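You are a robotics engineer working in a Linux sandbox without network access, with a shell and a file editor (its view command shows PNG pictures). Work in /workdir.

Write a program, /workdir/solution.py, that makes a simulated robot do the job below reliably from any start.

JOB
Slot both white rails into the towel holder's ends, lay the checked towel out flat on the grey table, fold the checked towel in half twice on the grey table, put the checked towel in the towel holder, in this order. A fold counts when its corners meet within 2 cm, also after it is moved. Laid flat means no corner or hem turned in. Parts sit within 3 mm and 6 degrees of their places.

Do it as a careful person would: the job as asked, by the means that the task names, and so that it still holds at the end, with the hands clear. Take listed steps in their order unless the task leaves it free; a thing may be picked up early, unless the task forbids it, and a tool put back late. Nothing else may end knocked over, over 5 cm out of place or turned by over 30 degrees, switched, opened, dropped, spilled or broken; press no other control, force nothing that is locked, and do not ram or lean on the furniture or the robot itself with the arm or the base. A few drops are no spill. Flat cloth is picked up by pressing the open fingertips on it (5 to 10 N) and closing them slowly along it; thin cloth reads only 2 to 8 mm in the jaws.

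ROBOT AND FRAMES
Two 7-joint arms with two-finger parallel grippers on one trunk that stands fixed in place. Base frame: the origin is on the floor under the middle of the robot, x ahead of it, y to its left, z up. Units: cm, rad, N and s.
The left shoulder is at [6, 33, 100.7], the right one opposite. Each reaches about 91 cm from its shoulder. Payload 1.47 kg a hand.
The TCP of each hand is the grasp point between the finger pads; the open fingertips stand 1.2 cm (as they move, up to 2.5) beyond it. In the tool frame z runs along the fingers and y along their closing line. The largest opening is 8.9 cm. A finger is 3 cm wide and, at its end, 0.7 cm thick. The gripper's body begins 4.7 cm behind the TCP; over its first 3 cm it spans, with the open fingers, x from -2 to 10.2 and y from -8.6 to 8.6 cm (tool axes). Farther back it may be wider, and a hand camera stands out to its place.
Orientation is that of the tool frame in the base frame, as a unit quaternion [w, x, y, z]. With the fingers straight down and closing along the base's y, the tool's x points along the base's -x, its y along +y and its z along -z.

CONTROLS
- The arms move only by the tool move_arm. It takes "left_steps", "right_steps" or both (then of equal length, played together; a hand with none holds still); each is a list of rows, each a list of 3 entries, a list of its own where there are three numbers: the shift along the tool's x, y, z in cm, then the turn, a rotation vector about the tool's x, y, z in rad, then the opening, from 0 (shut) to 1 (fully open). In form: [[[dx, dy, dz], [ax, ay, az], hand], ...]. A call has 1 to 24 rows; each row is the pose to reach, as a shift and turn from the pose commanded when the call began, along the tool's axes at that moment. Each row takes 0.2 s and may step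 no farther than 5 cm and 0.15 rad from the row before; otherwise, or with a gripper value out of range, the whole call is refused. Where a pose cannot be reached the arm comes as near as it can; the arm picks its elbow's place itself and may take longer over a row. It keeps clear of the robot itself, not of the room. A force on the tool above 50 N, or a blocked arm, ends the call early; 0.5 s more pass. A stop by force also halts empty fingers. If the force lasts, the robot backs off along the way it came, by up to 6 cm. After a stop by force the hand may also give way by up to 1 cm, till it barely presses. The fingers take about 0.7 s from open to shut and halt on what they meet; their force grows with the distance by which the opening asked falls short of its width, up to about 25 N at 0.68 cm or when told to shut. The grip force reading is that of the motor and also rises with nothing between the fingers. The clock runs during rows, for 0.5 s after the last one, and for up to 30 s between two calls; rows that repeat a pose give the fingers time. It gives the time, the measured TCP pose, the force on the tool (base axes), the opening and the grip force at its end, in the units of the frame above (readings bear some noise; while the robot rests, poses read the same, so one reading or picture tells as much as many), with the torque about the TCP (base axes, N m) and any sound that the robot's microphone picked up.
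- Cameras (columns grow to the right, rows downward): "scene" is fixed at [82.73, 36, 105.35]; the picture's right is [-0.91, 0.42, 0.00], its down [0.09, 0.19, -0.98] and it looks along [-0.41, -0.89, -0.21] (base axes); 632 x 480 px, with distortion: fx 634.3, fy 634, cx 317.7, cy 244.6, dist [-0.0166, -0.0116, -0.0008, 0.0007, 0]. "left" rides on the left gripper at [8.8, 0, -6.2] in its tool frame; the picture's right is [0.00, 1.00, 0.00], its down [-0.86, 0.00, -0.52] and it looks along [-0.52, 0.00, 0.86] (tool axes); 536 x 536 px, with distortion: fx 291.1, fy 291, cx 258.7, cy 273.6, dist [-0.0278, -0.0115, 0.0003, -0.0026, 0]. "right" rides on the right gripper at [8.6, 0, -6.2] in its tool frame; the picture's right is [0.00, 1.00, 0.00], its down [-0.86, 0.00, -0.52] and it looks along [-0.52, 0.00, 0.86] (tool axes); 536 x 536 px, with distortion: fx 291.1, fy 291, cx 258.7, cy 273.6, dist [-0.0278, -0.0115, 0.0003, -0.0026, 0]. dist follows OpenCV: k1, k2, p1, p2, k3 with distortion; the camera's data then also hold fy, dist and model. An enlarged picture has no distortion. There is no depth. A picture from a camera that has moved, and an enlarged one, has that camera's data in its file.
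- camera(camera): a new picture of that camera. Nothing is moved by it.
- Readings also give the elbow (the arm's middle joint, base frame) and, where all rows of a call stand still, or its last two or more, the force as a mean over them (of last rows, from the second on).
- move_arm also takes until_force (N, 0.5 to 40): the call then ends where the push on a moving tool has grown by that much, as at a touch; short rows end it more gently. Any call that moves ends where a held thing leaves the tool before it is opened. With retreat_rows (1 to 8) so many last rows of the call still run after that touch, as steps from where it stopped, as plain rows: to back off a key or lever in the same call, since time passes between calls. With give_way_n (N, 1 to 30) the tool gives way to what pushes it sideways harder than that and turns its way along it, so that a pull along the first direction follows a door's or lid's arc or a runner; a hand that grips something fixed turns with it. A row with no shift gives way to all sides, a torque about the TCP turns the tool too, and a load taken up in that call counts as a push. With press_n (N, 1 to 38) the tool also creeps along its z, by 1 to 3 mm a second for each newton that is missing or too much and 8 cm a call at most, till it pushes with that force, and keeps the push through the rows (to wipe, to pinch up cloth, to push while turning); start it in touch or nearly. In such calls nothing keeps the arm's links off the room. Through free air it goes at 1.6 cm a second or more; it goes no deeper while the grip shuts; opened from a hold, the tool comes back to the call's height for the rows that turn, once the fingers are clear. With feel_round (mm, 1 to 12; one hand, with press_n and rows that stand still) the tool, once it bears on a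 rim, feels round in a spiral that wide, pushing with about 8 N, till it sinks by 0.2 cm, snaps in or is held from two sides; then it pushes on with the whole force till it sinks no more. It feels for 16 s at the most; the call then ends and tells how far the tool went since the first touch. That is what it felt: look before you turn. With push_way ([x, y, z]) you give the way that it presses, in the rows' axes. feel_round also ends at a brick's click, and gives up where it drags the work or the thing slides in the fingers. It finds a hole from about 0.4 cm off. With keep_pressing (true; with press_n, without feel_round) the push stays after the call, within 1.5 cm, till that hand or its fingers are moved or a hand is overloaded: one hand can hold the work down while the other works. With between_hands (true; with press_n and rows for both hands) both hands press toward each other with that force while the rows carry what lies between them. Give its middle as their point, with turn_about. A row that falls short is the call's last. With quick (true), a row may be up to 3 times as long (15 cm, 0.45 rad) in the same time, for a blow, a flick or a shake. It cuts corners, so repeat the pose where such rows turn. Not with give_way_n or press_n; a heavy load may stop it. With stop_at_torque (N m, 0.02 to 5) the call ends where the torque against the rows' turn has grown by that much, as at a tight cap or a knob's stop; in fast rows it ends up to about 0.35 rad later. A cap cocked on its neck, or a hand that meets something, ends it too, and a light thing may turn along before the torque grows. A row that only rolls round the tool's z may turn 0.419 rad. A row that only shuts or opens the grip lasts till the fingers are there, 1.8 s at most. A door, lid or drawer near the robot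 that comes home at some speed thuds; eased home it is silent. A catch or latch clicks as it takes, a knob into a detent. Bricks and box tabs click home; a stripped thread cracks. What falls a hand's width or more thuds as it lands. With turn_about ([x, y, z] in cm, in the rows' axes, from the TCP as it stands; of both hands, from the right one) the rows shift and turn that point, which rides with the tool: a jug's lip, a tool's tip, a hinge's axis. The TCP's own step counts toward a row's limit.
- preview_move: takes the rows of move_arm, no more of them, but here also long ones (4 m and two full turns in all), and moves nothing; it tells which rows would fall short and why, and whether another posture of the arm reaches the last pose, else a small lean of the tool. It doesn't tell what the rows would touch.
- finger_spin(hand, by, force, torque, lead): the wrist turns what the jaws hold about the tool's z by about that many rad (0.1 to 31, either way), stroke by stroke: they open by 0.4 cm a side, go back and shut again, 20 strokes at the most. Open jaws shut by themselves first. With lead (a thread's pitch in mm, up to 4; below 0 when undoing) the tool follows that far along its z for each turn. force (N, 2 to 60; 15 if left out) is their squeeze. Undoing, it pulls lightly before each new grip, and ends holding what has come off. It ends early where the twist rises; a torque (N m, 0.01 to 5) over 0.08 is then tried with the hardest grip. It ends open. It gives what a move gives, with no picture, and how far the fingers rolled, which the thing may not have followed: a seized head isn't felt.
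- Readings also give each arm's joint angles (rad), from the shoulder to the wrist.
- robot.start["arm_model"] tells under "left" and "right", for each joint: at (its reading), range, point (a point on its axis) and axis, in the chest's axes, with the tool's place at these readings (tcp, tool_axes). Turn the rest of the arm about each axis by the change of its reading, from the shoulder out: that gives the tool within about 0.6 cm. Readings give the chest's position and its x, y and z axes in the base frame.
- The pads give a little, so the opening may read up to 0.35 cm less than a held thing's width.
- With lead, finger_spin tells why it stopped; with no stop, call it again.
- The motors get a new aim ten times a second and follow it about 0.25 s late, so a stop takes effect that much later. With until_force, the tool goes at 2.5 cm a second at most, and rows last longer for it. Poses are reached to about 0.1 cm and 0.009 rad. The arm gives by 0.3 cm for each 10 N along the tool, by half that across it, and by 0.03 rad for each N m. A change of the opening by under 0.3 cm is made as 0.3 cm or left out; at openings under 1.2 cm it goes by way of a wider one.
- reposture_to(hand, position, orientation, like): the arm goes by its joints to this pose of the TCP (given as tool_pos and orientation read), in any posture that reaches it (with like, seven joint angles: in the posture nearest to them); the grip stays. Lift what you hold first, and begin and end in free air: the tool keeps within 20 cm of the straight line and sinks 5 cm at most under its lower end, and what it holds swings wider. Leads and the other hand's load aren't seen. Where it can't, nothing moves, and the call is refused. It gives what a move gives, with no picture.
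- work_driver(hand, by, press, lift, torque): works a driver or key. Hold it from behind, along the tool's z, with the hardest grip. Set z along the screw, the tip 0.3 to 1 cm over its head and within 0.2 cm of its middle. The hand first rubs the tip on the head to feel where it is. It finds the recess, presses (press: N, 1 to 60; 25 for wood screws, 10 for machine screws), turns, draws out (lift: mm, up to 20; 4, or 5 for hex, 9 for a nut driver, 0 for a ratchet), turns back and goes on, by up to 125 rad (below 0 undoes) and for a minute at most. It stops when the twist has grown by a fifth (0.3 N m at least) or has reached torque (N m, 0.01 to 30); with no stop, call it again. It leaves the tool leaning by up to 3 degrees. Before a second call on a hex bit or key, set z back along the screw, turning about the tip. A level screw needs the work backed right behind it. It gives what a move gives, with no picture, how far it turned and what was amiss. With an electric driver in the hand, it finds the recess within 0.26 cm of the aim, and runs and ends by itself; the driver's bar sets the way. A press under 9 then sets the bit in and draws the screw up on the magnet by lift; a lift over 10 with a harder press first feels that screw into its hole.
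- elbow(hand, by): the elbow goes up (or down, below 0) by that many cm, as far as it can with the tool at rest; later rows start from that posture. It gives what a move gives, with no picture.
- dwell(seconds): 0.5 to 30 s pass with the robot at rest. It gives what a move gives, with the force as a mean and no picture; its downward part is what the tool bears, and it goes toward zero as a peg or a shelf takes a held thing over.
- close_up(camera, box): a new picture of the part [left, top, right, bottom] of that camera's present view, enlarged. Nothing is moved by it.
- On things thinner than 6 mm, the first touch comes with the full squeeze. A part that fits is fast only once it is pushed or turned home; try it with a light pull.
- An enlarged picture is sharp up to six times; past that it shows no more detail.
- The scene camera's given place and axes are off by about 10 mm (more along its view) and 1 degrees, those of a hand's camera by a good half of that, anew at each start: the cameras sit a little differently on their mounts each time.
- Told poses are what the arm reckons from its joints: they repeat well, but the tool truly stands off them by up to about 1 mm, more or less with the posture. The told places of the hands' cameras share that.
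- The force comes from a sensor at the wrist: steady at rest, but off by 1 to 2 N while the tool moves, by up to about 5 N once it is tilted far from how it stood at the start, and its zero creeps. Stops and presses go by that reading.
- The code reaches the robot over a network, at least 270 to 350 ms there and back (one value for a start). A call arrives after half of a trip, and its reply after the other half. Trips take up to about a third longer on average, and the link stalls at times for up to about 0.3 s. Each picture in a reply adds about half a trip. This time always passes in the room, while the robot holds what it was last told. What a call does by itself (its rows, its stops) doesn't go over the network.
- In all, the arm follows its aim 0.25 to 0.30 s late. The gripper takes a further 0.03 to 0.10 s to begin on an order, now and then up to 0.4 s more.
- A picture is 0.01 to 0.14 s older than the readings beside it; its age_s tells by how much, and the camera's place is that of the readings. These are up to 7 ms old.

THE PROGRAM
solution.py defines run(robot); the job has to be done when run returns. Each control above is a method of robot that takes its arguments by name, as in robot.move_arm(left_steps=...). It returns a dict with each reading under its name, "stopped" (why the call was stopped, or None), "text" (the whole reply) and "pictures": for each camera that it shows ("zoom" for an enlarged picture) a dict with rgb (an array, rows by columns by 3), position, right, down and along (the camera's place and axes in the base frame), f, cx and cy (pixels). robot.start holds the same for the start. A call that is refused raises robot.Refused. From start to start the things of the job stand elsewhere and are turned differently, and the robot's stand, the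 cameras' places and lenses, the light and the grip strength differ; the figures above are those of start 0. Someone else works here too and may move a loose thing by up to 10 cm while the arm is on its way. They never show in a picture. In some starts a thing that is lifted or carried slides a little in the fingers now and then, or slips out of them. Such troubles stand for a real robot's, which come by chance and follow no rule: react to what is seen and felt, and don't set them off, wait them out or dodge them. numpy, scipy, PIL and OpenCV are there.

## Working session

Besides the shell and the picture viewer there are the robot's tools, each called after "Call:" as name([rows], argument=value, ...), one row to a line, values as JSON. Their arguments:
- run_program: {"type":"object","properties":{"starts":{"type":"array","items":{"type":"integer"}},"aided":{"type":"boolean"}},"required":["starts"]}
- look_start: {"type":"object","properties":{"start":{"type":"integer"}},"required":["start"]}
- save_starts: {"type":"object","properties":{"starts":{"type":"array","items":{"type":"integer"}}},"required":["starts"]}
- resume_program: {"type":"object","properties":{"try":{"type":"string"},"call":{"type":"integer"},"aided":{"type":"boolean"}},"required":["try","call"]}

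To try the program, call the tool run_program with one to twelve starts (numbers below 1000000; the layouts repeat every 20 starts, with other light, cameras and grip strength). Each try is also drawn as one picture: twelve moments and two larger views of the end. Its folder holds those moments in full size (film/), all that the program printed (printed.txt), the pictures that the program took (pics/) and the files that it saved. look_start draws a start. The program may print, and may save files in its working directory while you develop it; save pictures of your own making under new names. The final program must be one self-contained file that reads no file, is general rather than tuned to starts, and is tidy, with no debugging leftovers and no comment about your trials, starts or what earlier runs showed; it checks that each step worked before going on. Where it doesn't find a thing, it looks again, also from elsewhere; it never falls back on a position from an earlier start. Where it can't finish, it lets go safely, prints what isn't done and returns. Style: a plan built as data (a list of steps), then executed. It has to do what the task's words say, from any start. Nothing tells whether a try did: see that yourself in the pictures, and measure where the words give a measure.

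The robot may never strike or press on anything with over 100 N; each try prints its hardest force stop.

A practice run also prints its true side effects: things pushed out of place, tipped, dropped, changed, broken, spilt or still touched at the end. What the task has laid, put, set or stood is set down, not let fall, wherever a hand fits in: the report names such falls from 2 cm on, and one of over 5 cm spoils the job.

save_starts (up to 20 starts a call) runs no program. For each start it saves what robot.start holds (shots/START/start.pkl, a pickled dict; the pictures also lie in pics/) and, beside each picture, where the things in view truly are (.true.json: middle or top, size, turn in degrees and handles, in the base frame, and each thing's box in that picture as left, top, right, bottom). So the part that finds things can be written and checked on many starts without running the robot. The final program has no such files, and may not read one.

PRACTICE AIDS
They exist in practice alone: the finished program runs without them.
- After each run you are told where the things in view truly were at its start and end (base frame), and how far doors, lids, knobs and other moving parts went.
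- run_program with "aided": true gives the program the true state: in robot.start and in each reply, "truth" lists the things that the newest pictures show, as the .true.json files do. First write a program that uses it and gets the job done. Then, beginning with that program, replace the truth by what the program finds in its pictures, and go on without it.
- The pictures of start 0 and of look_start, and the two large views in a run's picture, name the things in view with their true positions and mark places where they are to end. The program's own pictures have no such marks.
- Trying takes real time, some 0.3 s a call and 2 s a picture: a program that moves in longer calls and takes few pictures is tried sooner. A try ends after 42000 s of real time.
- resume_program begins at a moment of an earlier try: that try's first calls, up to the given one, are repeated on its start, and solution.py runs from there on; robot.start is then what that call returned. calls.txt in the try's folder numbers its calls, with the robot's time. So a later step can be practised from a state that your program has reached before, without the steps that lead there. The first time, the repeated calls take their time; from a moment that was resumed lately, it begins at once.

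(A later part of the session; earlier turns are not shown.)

```bash
cd /workdir; wc -l src/*; cat src/70_folds.py
```

```text
    76 src/00_head.py
   249 src/10_arms.py
   146 src/20_view.py
   282 src/30_holder.py
   306 src/40_rails.py
   269 src/50_cloth.py
   511 src/60_towel.py
   207 src/70_folds.py
   176 src/80_stow.py
    92 src/90_plan.py
  2314 total
# ---------------------------------------------------------------- folding the towel

CREASE_GAP, RIDGE_GAP, RIDGE_STANDS = 4.8, 5.1, 3.1
HEM_INSET, CLOSED_INSET = 1.8, 1.0
RIDGE_LIFT = 4.0
TWO_LAYERS = (0.325, 1.0)
RUN_UP, LOW_LEAN, RETREAT = 14.0, 0.75, 2.8


@dataclass
class Fold:
    """How a fold is made: the hands pinch the crease at both ends, lift it and lay it down toward the robot.

    turn is the hands' yaw against the way ahead, and landing tells what the place needs where the towel is laid.
    lean is how far the hands lie back as the towel first touches: the less it bends there, the less its layers shift.
    """
    double: bool
    turn: float
    lean: float
    landing: Needs


FIRST_FOLD = Fold(False, PI / 2, 0.6, Needs(
    (0.5, 1.1),
    (("anything", 3.5, (12, 15, 17, 17)), ("low things", 2, (18, 0, 18, 17)), ("tall things", 2, (22, 20, 25, 17))),
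    ((SHOULDER["left"], (10, 0), 40, 67), (SHOULDER["right"], (-10, 0), 34, 67), (SHOULDER["right"], (-19, 15), 28, 99),
     (SHOULDER["right"], (-11, -15), 34, 99),
     (np.zeros(2), (-19, 15), 28, 99), (SHOULDER["left"], (23, 15), 40, 78), (SHOULDER["right"], (23, -15), 40, 78))))
SECOND_FOLD = Fold(True, 3 * PI / 2, 1.4, Needs(
    (-0.35, 0.1),
    (("anything", 5, (9, 15, 14, 12)), ("low things", 2, (20, 0, 13, 13)), ("tall things", 2, (22, 9, 13, 21))),
    ((SHOULDER["left"], (20, 10), 40, 77), (SHOULDER["right"], (20, -10), 40, 77), (SHOULDER["left"], (-8, 10), 50, 99),
     (SHOULDER["right"], (-8, -10), 45, 99), (np.zeros(2), (-8, 0), 46, 99))))

Outline = collections.namedtuple("Outline", "ground distance length width turn")
HALF = Outline(TABLE_Z + 0.4, 36, TOWEL_WIDTH, TOWEL_LENGTH / 2, PI / 2)
QUARTER = Outline(TABLE_Z + 0.8, 30, TOWEL_LENGTH / 2, TOWEL_WIDTH / 2, 0.0)
STOWED = QUARTER._replace(ground=FLOOR_Z + 0.8)
CORNER_PLAY, STRAY_WHITE = 2.15, 6.0


class Folder(TowelHands):
    """Folds the flat towel. packet is where it lies after a fold, facing its hems.

    The flat towel's far right corner stays on top through both folds; margins tells how far the stripes run from it.
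    shear is how much longer the flat towel's diagonal to the far left is than the other one.
    """

    def __init__(self, arms, spreader):
        super().__init__(arms)
        self.spreader = spreader
        self.packet = self.crease = self.half = self.flap = self.margins = self.shear = None

    def find_crease(self, fold):
        """Finds the line that halves the towel's long sides; gives where the hands are to pinch it, along those sides."""
        corners = self.spreader.cloth.quadrangle()[0]
        ends, sides = (corners[[0, 2]] + corners[[1, 3]]) / 2, corners[[0, 3]] - corners[[1, 2]]
        left, right = HEM_INSET, CLOSED_INSET if fold.double else HEM_INSET
        ahead = self.packet.angle - PI / 2 if fold.double else self.spreader.lane.angle
        self.crease = Spot(ends.mean(0), nearest_turn(angle_of(ends[1] - ends[0]) - PI / 2, ahead)).moved(0, (right - left) / 2)
        self.half = (np.linalg.norm(ends[1] - ends[0]) - left - right) / 2
        self.flap = np.linalg.norm(sides, axis=1).mean() / 2
        self.turns = dict.fromkeys(HANDS, fold.turn + nearest_turn(angle_of(sides.sum(0)) - self.crease.angle, 0))
        log("crease", self.crease.centre, math.degrees(self.crease.angle), "skew", 1000 * (self.turns["left"] - fold.turn))
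        self.arms.go(self.pair(self.crease, self.half + 4, 21, gap=CREASE_GAP))
        return {hand: (self.crease.at(0, SIDE[hand] * self.half), self.crease.angle + self.turns[hand]) for hand in HANDS}

    def pinch_single(self):
        places, cloth = self.find_crease(FIRST_FOLD), self.spreader.cloth
        corners = cloth.quadrangle()[0]
        self.margins = cloth.stripes(self.crease.angle).offsets
        self.shear = sum(np.linalg.norm(corner - corners.mean(0)) * np.sign(np.prod(self.crease.locate(corner))) for corner in corners)
        log("margins", self.margins, "shear", self.shear)
        self.pinch(places, CREASE_GAP)
        truth('scene')

    def pinch_ridge(self, hand, point, yaw, shifts):
        """Pinches a ridge in both layers; tries it at these shifts across the crease till the lower one comes along.

        The fingers press only till the ridge stands, since they would pin the lower layer down.
        """
        for shift in shifts:
            places = {hand: (point + shift * heading(self.crease.angle), yaw)}
            self.touch_down(places, RIDGE_GAP)
            self.work_jaws(places, [RIDGE_GAP, *np.linspace(RIDGE_GAP, RIDGE_STANDS, 5)], press_n=PRESS)
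            self.work_jaws(places, [RIDGE_STANDS] * 3 + [2.2, 0.0], rise=0.8)
            log("pinch", [(hand, self.arms.fingertips(hand), self.arms.width(hand), self.arms.force(hand)[2])])
            if not excess(self.arms.width(hand), *TWO_LAYERS):
                self.arms.holding.add(hand)
                return
            self.flatten_ridge(places)
        raise Missed("the jaws do not catch the lower layer")

    def flatten_ridge(self, places):
        self.arms.go(self.over(places, TABLE_Z + 0.4, 0.0), step=1.4)
        self.unpinch(places, CREASE_GAP, HOVER_Z)

    def pinch_double(self):
        """Raises a ridge from the edge where the layers are joined, and then pinches it at the hems, which shear has set apart."""
        places = self.find_crease(SECOND_FOLD)
        self.pinch_ridge("right", *places["right"], (0.0, 0.4, -0.4))
        span = 2 * self.half - 3
        lifted = self.crease.at(0, span - math.sqrt(span**2 - RIDGE_LIFT**2) - self.half)
        self.move(self.over({"right": (lifted, places["right"][1])}, TABLE_Z + 0.3 + RIDGE_LIFT, 0.0), step=1.4)
        try:
            self.pinch_ridge("left", *places["left"], np.sign(self.shear) * (min(0.4 * abs(self.shear), 0.45) + np.array([0.0, 0.4, -0.5])))
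        except Missed:
            self.flatten_ridge({"right": places["right"]})
            raise
        truth('scene')

    def fold_path(self, fold, landing, lean):
        """The legs that carry the hanging towel to a landing, that lay it down there in one quick stroke, and that leave it.

        The stroke swings the hems out, so that they trail as they touch and no corner turns under. It ends with a jerk,
        which takes up the slack that friction would leave in the outer layers. Each stage is a way ahead of where
        the crease is to lie, a height and a lean.
        """
        crease, drop, low = self.crease, self.flap - 1.2, min(lean, LOW_LEAN)
        end = landing.moved(-drop / 2)
        start = end.moved(drop + RUN_UP)
        carry = [self.pair(Spot(crease.centre + share * (start.centre - crease.centre), crease.angle + share * (start.angle - crease.angle)),
                           self.half, drop + 4) for share in np.linspace(0, 1, 5)] + [self.pair(start, self.half, drop + 3.5, lean)]
        swing = [(drop + RUN_UP - back, drop + over, lean) for back, over in ((5, 3), (10, 3), (5, 3), (0, 3), (9, -2), (16, -9))]
        down = [(9.5, 4, (lean + low) / 2)] if fold.double else [(13.5, 6.5, lean), (9, 3.5, lean)]
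        jerk = [(ahead, height, low) for ahead, height in ((7.5, 1.5), (7.5, 1.5), (10, 2.3), (13, 3), (13, 3), (3.5, 2), (1.5, 1.2), (0.5, 1), (0, 0.8))]
        leave = [(-RETREAT * math.sin(low), 0.35 + RETREAT * math.cos(low), low), (4, 19, low)]
        return carry, *([self.pair(end.moved(ahead), self.half, height, leant, gap) for ahead, height, leant in part]
                        for part, gap in ((swing + down + jerk, 0.0), (leave, 1.5)))

    def choose_landing(self, fold):
        """The best place for the folded towel that the arms can follow it to, and the lean that they manage there."""
        landings = list(self.spreader.table.spots(*fold.landing))
        for k, less in sorted(itertools.product(range(len(landings)), range(4)), key=lambda way: way[0] + 5 * way[1]):
            way = landings[k], fold.lean * (1 - 0.15 * less)
            if self.arms.can_go(*itertools.chain(*self.fold_path(fold, *way))):
                return way
        return landings[0], 0.3

    def fold(self, fold):
        """Lifts the pinched crease and lays the towel down."""
        landing, lean = self.choose_landing(fold)
        log("landing", landing.centre, math.degrees(landing.angle), lean)
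        carry, stroke, leave = self.fold_path(fold, landing, lean)
        self.move(carry[0], step=2.5)
        truth('scene')
        if fold.double and min(self.arms.width(hand) for hand in HANDS) < TWO_LAYERS[0]:
            raise Slipped("the lower layer has left the jaws")
        self.move(*carry[1:], step=2, rest=3)
        log("hover", [self.arms.readings[hand + "_joint angles"] for hand in HANDS])
        truth('scene')
        self.arms.dash(stroke)
        log("laid", [self.arms.readings[hand + "_joint angles"] for hand in HANDS])
        truth('scene')
        self.spreader.where, self.packet = landing.centre, Spot(landing.centre, landing.angle + fold.double * PI / 2)
        self.arms.holding.clear()
        self.arms.go({hand: self.arms.shifted(hand, 0, 1.5) for hand in HANDS})
        with contextlib.suppress(Trouble):
            self.arms.go(leave[0], step=1)
            self.arms.go(leave[1])
        log("left", [self.arms.readings[hand + "_joint angles"] for hand in HANDS])
        with contextlib.suppress(Trouble):
            self.arms.park()

    def locate(self, outline):
        """Finds where the folded towel lies now."""
        corners = self.spreader.observe(outline.distance, outline.ground).quadrangle()[0]
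        angle = angle_of((corners[[0, 3]] - corners[[1, 2]]).sum(0)) + outline.turn
        self.packet = Spot(corners.mean(0), nearest_turn(angle, self.packet.angle))
        self.spreader.hems = left_of(heading(angle))
        dump("packet", self.packet)

    def top_corner(self, stripes):
        """The top layer's corner, as its stripes place it."""
        inward = [nearest_turn(shift, 1.0, CHECK_SIZE) for shift in stripes.offsets - self.margins]
        return Corner(stripes.corner + np.linalg.solve(stripes.ways, inward), np.array([-left_of(stripes.ways[0]), left_of(stripes.ways[1])]), 0.0)

    def corner_spread(self, top):
        """How far apart the four corners of the twice folded towel lie.

        Inner layers show where they stand proud of the top one. The bottom layer is as much too narrow as the top one is too wide.
        """
        cloth = self.spreader.cloth
        around = cloth.outline[np.linalg.norm(cloth.outline - top.tip, axis=1) < 4 + cloth.gap_to(top.tip)]
        beside, beyond = ((top.tip - around) @ top.edges.T).max(0)
        one, other = sorted(cloth.quadrangle()[0], key=lambda corner: corner @ top.edges[0])[2:]
        lag = max(2 * math.dist(top.tip, crossing((top.tip, top.edges[0]), (one, unit(other - one)))) + 0.5 - TOWEL_WIDTH, 0)
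        log("proud", beyond, beside, "lag", lag)
        return max(math.dist(*pair) for pair in itertools.combinations([(0, 0), (-0.6 * beside, beside), (beyond - 0.1, -lag)], 2))

    def check(self, outline):
        """Sees from the folded towel's outline and stripes that its corners meet."""
        self.locate(outline)
        cloth = self.spreader.cloth
        (corners, stray), stripes = cloth.quadrangle(), cloth.stripes(self.packet.angle)
        sides, (length, width) = side_lengths(corners), cloth.chart.box_round(cloth.mask)[2:]
        self.spreader.top_corner = top = self.top_corner(stripes)
        spread = math.dist(top.tip, stripes.corner) if outline is HALF else self.corner_spread(top)
        log("spread", spread, "stray white", stripes.stray, top.tip)
        log("folded", sides, stray, (length, width), corners.ravel())
        truth()
        if max(spread, stray, length - outline.length, width - outline.width, abs(sides[1] - sides[3])) > CORNER_PLAY or stripes.stray > STRAY_WHITE:
            raise Trouble("the towel's corners do not meet")
        if outline is not STOWED and self.spreader.table.room(corners, "low things").min() < 0:
            raise Trouble("the folded towel does not lie on the bare table")
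```

```bash
cd /workdir; cat src/10_arms.py
```

```text
# ---------------------------------------------------------------- arms

SHOULDER = {"left": np.array([6.0, 33.0, 100.7]), "right": np.array([6.0, -33.0, 100.7])}
WRIST_BACK, WRIST_ASIDE, WRIST_RANGE = 24.68, 7.6, 63.8
FULL_GAP, FINGER_WIDTH, FINGER_THICKNESS = 8.89, 3.0, 0.7
ROWS_PER_CALL = 24
ROW_TURN = 0.135


def orientation(yaw, lean=(0.0, 0.0)):
    """Tool axes with the fingers down, turned by yaw and then leant toward the given (x, y).

    At yaw 0 the jaws close along y and the camera is on the robot's side.
    """
    tip = Rotation.from_rotvec([lean[1], -lean[0], 0.0])
    return (tip * Rotation.from_euler("z", yaw)).as_matrix() @ np.diag([-1.0, 1.0, -1.0])


def outward(hand, pos):
    return unit(np.asarray(pos)[:2] - SHOULDER[hand][:2])


def easy_yaw(hand, pos):
    """The yaw in the middle of the wrist's range."""
    return angle_of(outward(hand, pos)) + PI


def closing_yaw(hand, pos, line):
    """The easier of the two yaws that close the jaws along this line."""
    return nearest_turn(angle_of(line) - PI / 2, easy_yaw(hand, pos))


def stretch(hand, pos, axes):
    """How far the wrist is from the shoulder in this pose."""
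    span = np.asarray(pos) - WRIST_BACK * axes[:, 2] - SHOULDER[hand]
    along = span @ axes[:, 2]
    return math.hypot(along, math.sqrt(max(span @ span - along**2, 0.0)) - WRIST_ASIDE)


def lean_to_reach(hand, pos, lean=(0.0, 0.0), way=None, limit=WRIST_RANGE):
    """The given lean, with as little added along way (default: outward) as brings pos into reach."""
    out = outward(hand, pos)
    way = out if way is None else unit(way) * math.copysign(1.0, np.dot(way, out))
    lean = np.asarray(lean, float)
    amounts = np.arange(0.0, 1.8, 0.01)
    spans = []
    for amount in amounts:
        spans.append(stretch(hand, pos, orientation(0.0, lean + amount * way)))
        if spans[-1] <= limit:
            break
    return lean + amounts[int(np.argmin(spans))] * way


def tip_length(gap):
    """How far the fingertips stand beyond the TCP at this opening."""
    return 2.5 - 0.0155 * gap**2


@dataclass
class Aim:
    """Where a hand is to go. A yaw or gap of None stays as it is."""
    pos: np.ndarray
    yaw: float = None
    gap: float = None
    lean: tuple = (0.0, 0.0)

    @classmethod
    def of(cls, pos, axes):
        fingers = axes[:, 2]
        sideways = np.linalg.norm(fingers[:2])
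        lean = fingers[:2] * math.atan2(sideways, -fingers[2]) / max(sideways, 1e-9)
        turn = orientation(0.0, lean).T @ axes
        return cls(pos, -math.atan2(turn[1, 0], turn[0, 0]), None, lean)


def fingertips_at(hand, point, yaw, gap=None, lean=(0.0, 0.0)):
    """The pose that has the fingertips over this point, with their lowest edge at its height.

    Near the table the hand leans for reach across its closing line, so that both fingers stay level.
    """
    pos, length = np.asarray(point, float) + [0, 0, 2.5], tip_length(gap or 0.0)
    half_size = np.array([FINGER_WIDTH / 2, (gap or 0.0) / 2 + FINGER_THICKNESS])
    low = point[2] < TABLE_Z + 10 and abs(heading(yaw) @ outward(hand, pos)) > 0.5
    for _ in range(3):
        full_lean = lean_to_reach(hand, pos, lean, heading(yaw) if low else None)
        axes = orientation(yaw, full_lean)
        pos = point - length * axes[:, 2] + [0, 0, half_size @ abs(axes[2, :2])]
    return Aim(pos, yaw, gap, full_lean)


PARKED = {"left": Aim(np.array([28.0, 38.0, 108.0]), PI, FULL_GAP),
          "right": Aim(np.array([21.0, -66.0, 108.0]), PI, FULL_GAP)}
PLAIN_POSTURE = {"left": [-0.2, 0.0, 0.0, 2.1, 0.0, 1.2, 0.0], "right": [-1.1, -0.2, 0.0, 2.1, 0.0, 1.2, 0.0]}
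CLEAR_Z = 98.0


class Arms:
    """Moves the hands along straight legs and keeps their latest readings."""

    def __init__(self, robot):
        self.robot = robot
        self.readings = dict(robot.start)
        self.gap = {hand: self.width(hand) for hand in HANDS}
        self.holding = set()

    def call(self, control, **arguments):
        try:
            reply = getattr(self.robot, control)(**arguments)
        except self.robot.Refused as refusal:
            raise Trouble(f"{control} was refused: {refusal}") from refusal
        if control != "preview_move":
            self.readings.update(reply)
        return reply

    def pos(self, hand):
        return np.array(self.readings[hand + "_tool_pos"], float)

    def axes(self, hand):
        w, x, y, z = self.readings[hand + "_orientation"]
        return Rotation.from_quat([x, y, z, w]).as_matrix()

    def width(self, hand):
        return self.readings[hand + "_gripper_width"]

    def force(self, hand):
        return np.array(self.readings[hand + "_wrist_force"], float)

    def here(self, hand):
        """The present pose as an Aim."""
        aim = Aim.of(self.pos(hand), self.axes(hand))
        roll = self.readings[hand + "_joint angles"][6] * (1 if hand == "left" else -1)
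        return replace(aim, yaw=nearest_turn(aim.yaw, easy_yaw(hand, aim.pos) + roll, 2 * PI), gap=self.gap[hand])

    def _frames(self, legs, step):
        """Poses, one for each row, that lead through the legs; a leg maps hands to Aims."""
        last = {hand: self.here(hand) for leg in legs for hand in leg}
        frames = []
        for leg in legs:
            goal = dict(last)
            for hand, aim in leg.items():
                pos = np.asarray(aim.pos, float)
                yaw = last[hand].yaw if aim.yaw is None else nearest_turn(aim.yaw, easy_yaw(hand, pos), 2 * PI)
                goal[hand] = Aim(pos, yaw, last[hand].gap if aim.gap is None else aim.gap, lean_to_reach(hand, pos, aim.lean))
            count = max(max(np.linalg.norm(goal[hand].pos - last[hand].pos) / step,
                            math.hypot(goal[hand].yaw - last[hand].yaw,
                                       np.linalg.norm(goal[hand].lean - last[hand].lean)) / ROW_TURN, 1)
                        for hand in goal)
            while True:
                part = [{hand: self._between(hand, last[hand], goal[hand], share) for hand in goal}
                        for share in np.linspace(0, 1, math.ceil(count) + 1)]
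                turns = [Rotation.from_matrix(a[hand][1].T @ b[hand][1]).magnitude()
                         for a, b in zip(part, part[1:]) for hand in goal]
                if max(turns) <= ROW_TURN or count > 150:
                    break
                count *= 1.15
            frames += part[1:]
            last = goal
        return frames

    @staticmethod
    def _between(hand, start, end, share):
        pos = start.pos + share * (end.pos - start.pos)
        lean = lean_to_reach(hand, pos, start.lean + share * (end.lean - start.lean), limit=WRIST_RANGE + 0.7)
        return pos, orientation(start.yaw + share * (end.yaw - start.yaw), lean), end.gap

    def _rows(self, frames):
        rows = {}
        for hand in frames[0]:
            pos, axes = self.pos(hand), self.axes(hand)
            rows[hand + "_steps"] = [
                [(axes.T @ (p - pos)).tolist(), Rotation.from_matrix(axes.T @ r).as_rotvec().tolist(),
                 float(np.clip(gap / FULL_GAP, 0, 1))] for p, r, gap in (frame[hand] for frame in frames)]
        return rows

    def _away(self, frame):
        """How far the hands are from a frame; a radian counts as 5 cm."""
        return max(math.dist(pos, self.pos(hand)) + 5 * Rotation.from_matrix(axes.T @ self.axes(hand)).magnitude()
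                   for hand, (pos, axes, _) in frame.items())

    def play(self, frames, **options):
        """Runs the frames. True if they all ran, False if a touch that was asked for ended them.

        After a row that falls just short, the rest still run, with leave to take a longer step.
        """
        while frames:
            part, frames = frames[:ROWS_PER_CALL], frames[ROWS_PER_CALL:]
            reply = self.call("move_arm", **self._rows(part), **options)
            self.gap.update({hand: frame[2] for hand, frame in part[-1].items()})
            stopped, reached = reply["stopped"], min(range(len(part)), key=lambda k: self._away(part[k]))
            if stopped and "left the tool" in stopped:
                if any(f"{hand} hand" in stopped for hand in self.holding):
                    raise Slipped(stopped)
                frames = part[reached:] + frames
            elif stopped and "until_force" in options and "limit" not in stopped:
                return False
            elif stopped:
                raise (OutOfReach if "blocked" in stopped else Trouble)(stopped)
            elif "out of reach" in reply["text"]:
                log("SHORT", reply["t"], reached, len(part), self._away(part[reached]), [line for line in reply["text"].splitlines() if "out of reach" in line], [reply[hand + "_joint angles"] for hand in part[0]])
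                if self._away(part[reached]) > 1.8:
                    raise OutOfReach(next(line for line in reply["text"].splitlines() if "out of reach" in line))
                frames, options["quick"] = part[reached + 1:] + frames, "press_n" not in options
        return True

    def go(self, *legs, step=4.5, rest=0, **options):
        """Moves through the legs, at most step a row, then rests for so many rows."""
        frames = self._frames(legs, step)
        return self.play(frames + frames[-1:] * rest, **options)

    def dash(self, legs):
        """Moves through the legs quickly, with one row for each."""
        self.play([{hand: (aim.pos, orientation(aim.yaw, aim.lean), aim.gap) for hand, aim in leg.items()} for leg in legs], quick=True)

    def can_go(self, *legs):
        frames = self._frames(legs, 4.5)
        keep = np.unique(np.linspace(0, len(frames) - 1, ROWS_PER_CALL).round().astype(int))
        return "every row is in reach" in self.call("preview_move", **self._rows([frames[i] for i in keep]))

    def shifted(self, hand, shift, gap=None):
        """The Aim that moves a hand by a shift without turning it."""
        return Aim(self.pos(hand) + shift, None, gap, self.here(hand).lean)

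    def is_parked(self, hand):
        joints = np.subtract(self.readings[hand + "_joint angles"], PLAIN_POSTURE[hand])
        return math.dist(self.pos(hand), PARKED[hand].pos) < 2 and abs(joints[:6]).max() < 1.0

    def park(self, hands=HANDS):
        """Lifts these hands and takes them aside. An arm that has got twisted goes back to its plain posture."""
        hands = [hand for hand in hands if not self.is_parked(hand)]
        if hands:
            with contextlib.suppress(OutOfReach):
                self.go({hand: self.shifted(hand, [0, 0, max(0.0, CLEAR_Z - self.pos(hand)[2])]) for hand in hands},
                        {hand: PARKED[hand] for hand in hands})
        hands = [hand for hand in hands if not self.is_parked(hand)]
        for hand, out in itertools.product(hands, (10, 0, -10)):
            pos = self.pos(hand)
            if pos[2] < CLEAR_Z - 4:
                with contextlib.suppress(OutOfReach):
                    self.go({hand: Aim(at_height(pos[:2] + out * outward(hand, pos), CLEAR_Z))})
        for hand in hands:
            log("REPOSTURE", hand, self.readings["t"], self.pos(hand), self.readings[hand + "_joint angles"])
            x, y, z, w = Rotation.from_matrix(orientation(PARKED[hand].yaw)).as_quat()
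            self.call("reposture_to", hand=hand, position=PARKED[hand].pos.tolist(), orientation=[w, x, y, z], like=PLAIN_POSTURE[hand])
            log("   ->", self.readings["t"], self.pos(hand), self.readings[hand + "_joint angles"])

    def fingertips(self, hand):
        return self.pos(hand) + tip_length(self.width(hand)) * self.axes(hand)[:, 2]
```

```bash
cd /workdir; cat src/80_stow.py src/90_plan.py
```

```text
# ---------------------------------------------------------------- putting the folded towel in the holder

PACKET_LENGTH, PACKET_WIDTH, PACKET_THICKNESS = TOWEL_LENGTH / 2, TOWEL_WIDTH / 2, 0.3
SLIDE_PRESS, SLIDE_LEAD, GATE_GAP = 4.0, 3.5, 4.2
SCOOP_OUTSIDE, ARCH_FOOT, GRIP_DEPTH, PIN_DEPTH, ALL_LAYERS = 1.5, 2.9, 3.8, 5.0, (0.42, 1.1)
TOW_HEIGHT, TOW_LEAN, TOW_LENGTH = 13.0, -0.15, 8.0
TAIL_HOME, TAIL_RADIUS = 7.6, 8.0


def packet_border(spot):
    return spot.border(PACKET_LENGTH / 2, PACKET_LENGTH / 2, PACKET_WIDTH / 2, PACKET_WIDTH / 2)


def handier_turn(spots):
    """How far the right wrist must twist to close the jaws along each of these spots, and its yaw against them."""
    return min((max(abs(nearest_turn(spot.angle + turn - easy_yaw("right", spot.centre), 0, 2 * PI)) for spot in spots), turn)
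               for turn in (PI / 2, -PI / 2))


@dataclass
class Route:
    """How the folded towel is towed to its home: it comes in askew by bend, and its tail follows an arc."""
    home: Spot
    bend: float

    def tail(self, share):
        """Where the part that trails on the ground is, with this share of the bend still to go."""
        bend = share * self.bend
        return Spot(self.home.at(TAIL_HOME + TAIL_RADIUS * abs(math.sin(bend)), math.copysign(TAIL_RADIUS * (1 - math.cos(bend)), bend)),
                    self.home.angle + bend)

    def gate(self):
        """Where the towel lies before the holder when the tow begins."""
        entry = self.tail(1)
        rim = max(entry.locate(corner)[0] for corner in rectangle(self.home.centre, self.home.angle, *HOLDER_SIZE[:2]))
        return entry.moved(rim + GATE_GAP + PACKET_LENGTH / 2)

    def tow(self):
        """The hand's places on the way, each with a height and a lean."""
        end = self.home.moved(GRIP_DEPTH - PACKET_LENGTH / 2)
        return ([(self.tail(1), TOW_HEIGHT, TOW_LEAN)] +
                [(self.tail(1 - done).moved(-TOW_LENGTH - 1.5 * done), TOW_HEIGHT - 1.5 * done, TOW_LEAN) for done in np.linspace(0, 1, 6)] +
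                [(end.moved(1.6), 6.5, TOW_LEAN), (end.moved(0.1), 3.0, 0.0), (end.moved(-0.2), 1.7, 0.0)])


class Stower(TowelHands):
    """Tows the folded towel into the holder. Its loose end never hangs, so that its layers stay as they are.

    Its spots face from the towel's closed edge, where all layers are joined, to that loose end.
    """

    def __init__(self, arms, folder, work):
        super().__init__(arms)
        self.folder, self.spreader, self.work = folder, folder.spreader, work
        self.route = None

    def confirm_holder(self):
        self.work.confirm()
        self.spreader.follow(self.work.holder)

    def slide_path(self, gate):
        start = self.folder.packet
        swing = nearest_turn(gate.angle - start.angle, 0, 2 * PI)
        return [Spot(start.centre + share * (gate.centre - start.centre), start.angle + share * swing) for share in np.linspace(0, 1, 7)]

    def route_cost(self, route):
        table, gate = self.spreader.table, route.gate()
        path, edge = self.slide_path(gate), gate.moved(GRIP_DEPTH / 2 - PACKET_LENGTH / 2)
        spans = [math.dist(point, SHOULDER["right"][:2]) for point in (gate.at(-SLIDE_LEAD), edge.centre)]
        twist = max(handier_turn(path)[0], handier_turn([edge] + [spot for spot, _, _ in route.tow()])[0])
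        crowded = max(max(1 - table.room(packet_border(spot), "low things").min(),
                          -table.room(spot.moved(-SLIDE_LEAD).border(9, 9, 11, 11), "tall things").min(), 0) for spot in path[1:])
        return (3 * route.bend**2 + excess(np.array(spans), 25, UPRIGHT_REACH - 1).max()**2 / 2 + 20 * max(twist - 2.2, 0) + 5 * crowded +
                max(1 - table.room(packet_border(gate)).min(), 0)**2 / 4)

    def slide(self, gate):
        """Presses the open fingertips on the towel, and slides it over the table to the gate."""
        arms, path = self.arms, self.slide_path(gate)
        turn = handier_turn(path)[1]

        def over(spot, z):
            return {"right": fingertips_at("right", at_height(spot.at(-SLIDE_LEAD), z), spot.angle + turn, FULL_GAP)}

        arms.go(over(path[0], HOVER_Z), rest=1)
        self.descend(over(path[0], TABLE_Z + 1.0))
        arms.go(over(path[0], TABLE_Z + 0.6), rest=3, press_n=SLIDE_PRESS)
        arms.go(*[over(spot, arms.fingertips("right")[2]) for spot in path[1:]], step=1.5, press_n=SLIDE_PRESS)
        log("slid", arms.fingertips("right"), arms.force("right"), arms.here("right").lean)
        self.raise_hands(["right"])
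        self.spreader.where, self.folder.packet = gate.centre, gate

    def line_up(self):
        """Chooses the route into the holder, and slides the towel till it is seen to lie at its gate."""
        holder = self.work.holder
        self.route = min((Route(Spot(holder.centre[:2], holder.angle + half_turns * PI), bend)
                          for half_turns in (0, 1) for bend in np.linspace(-1.5, 1.5, 61)), key=self.route_cost)
        gate = self.route.gate()
        log("route", self.route.home.centre, math.degrees(self.route.home.angle), self.route.bend, gate.centre, self.route_cost(self.route))
        for _ in range(4):
            packet = self.folder.packet
            log("at gate?", gate.locate(packet.centre), nearest_turn(packet.angle - gate.angle, 0, 2 * PI))
            if math.dist(packet.centre, gate.centre) < 1.2 and math.cos(packet.angle - gate.angle) > 0.995:
                return
            self.slide(gate)
            self.folder.check(QUARTER)
        raise Trouble("the folded towel does not follow the hand")

    def scoop(self):
        """Takes the closed edge. After a miss it looks again and takes more of the towel, or less."""
        for deeper in (0.0, 0.5, -0.5):
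            length = side_lengths(self.spreader.cloth.quadrangle()[0])[::2].mean()
            if self.gather(self.folder.packet.moved(deeper - length / 2)):
                self.arms.holding.add("right")
                return
            self.folder.locate(QUARTER)
            truth()
        raise Missed("the jaws do not catch the layers of the folded towel neatly")

    def gather(self, edge):
        """Gathers all layers at an edge into the right hand, or lets them go.

        One finger pins them while the other pushes them up into an arch from outside. The jaws then rise, and shut on that arch.
        """
        arms = self.arms
        self.turns["right"] = handier_turn([edge] + [spot for spot, _, _ in self.route.tow()])[1]

        def pose(outer, inner, height):
            """The hand tilts so that the outer finger is on the table while the inner one is on the cloth."""
            tilt = PACKET_THICKNESS / (PIN_DEPTH - min(outer, ARCH_FOOT) + FINGER_THICKNESS)
            return self.towing(edge.moved((outer + inner) / 2), height, tilt, inner - outer)

        arms.go(pose(-SCOOP_OUTSIDE, PIN_DEPTH, 9), rest=1)
        self.descend(pose(-SCOOP_OUTSIDE, PIN_DEPTH, 0.4))
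        arms.go(*[pose(outer, PIN_DEPTH, 0) for outer in [-SCOOP_OUTSIDE] * 3 + [*np.linspace(-SCOOP_OUTSIDE, ARCH_FOOT, 11)]], press_n=PRESS)
        log("scooping", arms.fingertips("right"), arms.width("right"), arms.force("right"), arms.here("right").lean)
        log(shot("right", "scooping"))
        arms.go(*[pose(ARCH_FOOT, PIN_DEPTH, 0.8)] * 2, *[pose(GRIP_DEPTH - half, GRIP_DEPTH + half, 0.75) for half in (0.7, 0.0)], rest=1)
        log("scoop", arms.fingertips("right"), arms.width("right"))
        arms.go(self.towing(edge.moved(GRIP_DEPTH - 0.3), 2.5), step=1, rest=1)
        log(shot("right", "scoop"))
        caught = not excess(arms.width("right"), *ALL_LAYERS)
        if not caught:
            self.let_go(edge.moved(GRIP_DEPTH), 0.7)
        return caught

    def towing(self, spot, height, lean=0.0, gap=0.0):
        return {"right": fingertips_at("right", at_height(spot.centre, TABLE_Z + height), spot.angle + self.turns["right"], gap,
                                       lean * heading(spot.angle))}

    def let_go(self, spot, height):
        """Opens the jaws with the inner finger standing still, so that the gathered edge unrolls."""
        self.arms.holding.clear()
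        self.arms.go(self.towing(spot, height), *[self.towing(spot.moved(0.5 - gap / 2), height, gap=gap) for gap in np.linspace(1.3, 4.8, 6)], rest=2)
        self.raise_hands(["right"])

    def tow(self):
        grip, path = self.folder.packet.moved(GRIP_DEPTH - PACKET_LENGTH / 2), self.route.tow()
        self.move(self.towing(grip.moved(-3), TOW_HEIGHT - 2, TOW_LEAN), step=1.5, rest=1)
        truth('scene')
        self.move(*[self.towing(*place) for place in path[:2]], step=1.5)
        truth('scene')
        self.move(*[self.towing(*place) for place in path[2:]], step=1.4, rest=1)
        log("stow force", self.arms.force("right"))
        truth('scene')
        self.let_go(*path[-1][:2])
        self.spreader.where, self.folder.packet = self.route.home.centre, self.route.home

    def check(self):
        """Sees that the towel lies inside the holder, still folded."""
        self.folder.check(STOWED)
        log("in holder", self.route.home.locate(self.folder.packet.centre), self.folder.packet.angle - self.route.home.angle)
        corners = at_height(self.spreader.cloth.quadrangle()[0], FLOOR_Z)
        if (abs(self.work.holder.to_local(corners)[:, :2]) > [SLOT_OFFSET, HOLDER_SIZE[1] / 2]).any():
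            raise Trouble("the towel is not wholly inside the holder")


# ---------------------------------------------------------------- the plan

PATIENCE = 2400.0


@dataclass
class Step:
    """act raises Trouble unless it has worked. The hands are then freed, and the work goes back to a named step.

    Where back_to names several, they take turns from one failure to the next.
    """
    name: str
    act: Callable
    free_hands: Callable
    back_to: list
    tries: int = 8


def clear_away(arms):
    """Opens both hands and takes them away from the work."""
    arms.holding.clear()
    arms.go({hand: arms.shifted(hand, 0, FULL_GAP) for hand in HANDS})
    arms.park()


def make_plan(arms):
    eye = Eye(arms)
    work, spreader = HolderWork(arms, eye), Spreader(arms, eye)
    folder = Folder(arms, spreader)
    stower = Stower(arms, folder, work)
    clear, put_down = partial(clear_away, arms), spreader.put_down
    log(keep(arms, eye, work, spreader, folder, stower))
    aside, rails, survey = "take the hands aside", "find the rails", "find room on the table"
    hang, flat, stowed = "take the towel by a corner", "lay the towel flat", "see that it lies folded in the holder"
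    half, quarter = "see that the first fold meets", "see that the second fold meets"
    return [
        Step(aside, arms.park, clear, [aside]),
        Step("calibrate the camera", work.calibrate, clear, [aside]),
        Step(rails, work.inspect, clear, [rails]),
        Step("slot the first rail", partial(work.fill, 1), clear, [rails]),
        Step("slot the second rail", partial(work.fill, 2), clear, [rails]),
        Step(survey, lambda: spreader.survey(work.holder), clear, [survey]),
        Step(hang, spreader.take_corner, put_down, [hang]),
        Step("take the opposite corner", spreader.take_diagonal, put_down, [hang], 12),
        Step("take it by a hem", spreader.take_hem, put_down, [hang], 12),
        Step("lay it down by that hem", spreader.lay_back, put_down, [hang]),
        Step(flat, spreader.lay_flat, put_down, [hang]),
        Step("pinch its middle", folder.pinch_single, put_down, [flat]),
        Step("fold it in half", partial(folder.fold, FIRST_FOLD), put_down, [hang]),
        Step(half, partial(folder.check, HALF), clear, [half, hang]),
        Step("pinch its new middle", folder.pinch_double, put_down, [half, hang], 12),
        Step("fold it in half again", partial(folder.fold, SECOND_FOLD), put_down, [hang]),
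        Step("look at the holder again", stower.confirm_holder, clear, [rails]),
        Step(quarter, partial(folder.check, QUARTER), clear, [quarter, hang]),
        Step("slide the folded towel up to the holder", stower.line_up, clear, [quarter]),
        Step("gather its closed edge", stower.scoop, clear, [quarter]),
        Step("draw it into the holder", stower.tow, put_down, [quarter]),
        Step(stowed, stower.check, clear, [stowed, hang]),
        Step("take the hands clear", clear, clear, [stowed]),
    ]


def execute(plan, arms):
    """Works through the plan; gives the steps that are left undone."""
    names, failures, index = [step.name for step in plan], collections.Counter(), 0
    while index < len(plan):
        step = plan[index]
        try:
            log(begin(step))
            step.act()
            index += 1
        except Trouble as trouble:
            print(f"Could not {step.name}: {trouble}.")
            log("TROUBLE", repr(trouble))
            with contextlib.suppress(Trouble):
                step.free_hands()
            index = names.index(step.back_to[failures[step.name] % len(step.back_to)])
            failures[step.name] += 1
            if failures[step.name] == step.tries or arms.readings["t"] > PATIENCE:
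                break
    return plan[index:]


def run(robot):
    arms = Arms(robot)
    undone = execute(make_plan(arms), arms)
    if undone:
        with contextlib.suppress(Trouble):
            clear_away(arms)
        print("Not done: " + "; ".join(step.name for step in undone) + ".")
    else:
        print("The rails are slotted, and the folded towel is in the holder.")
```

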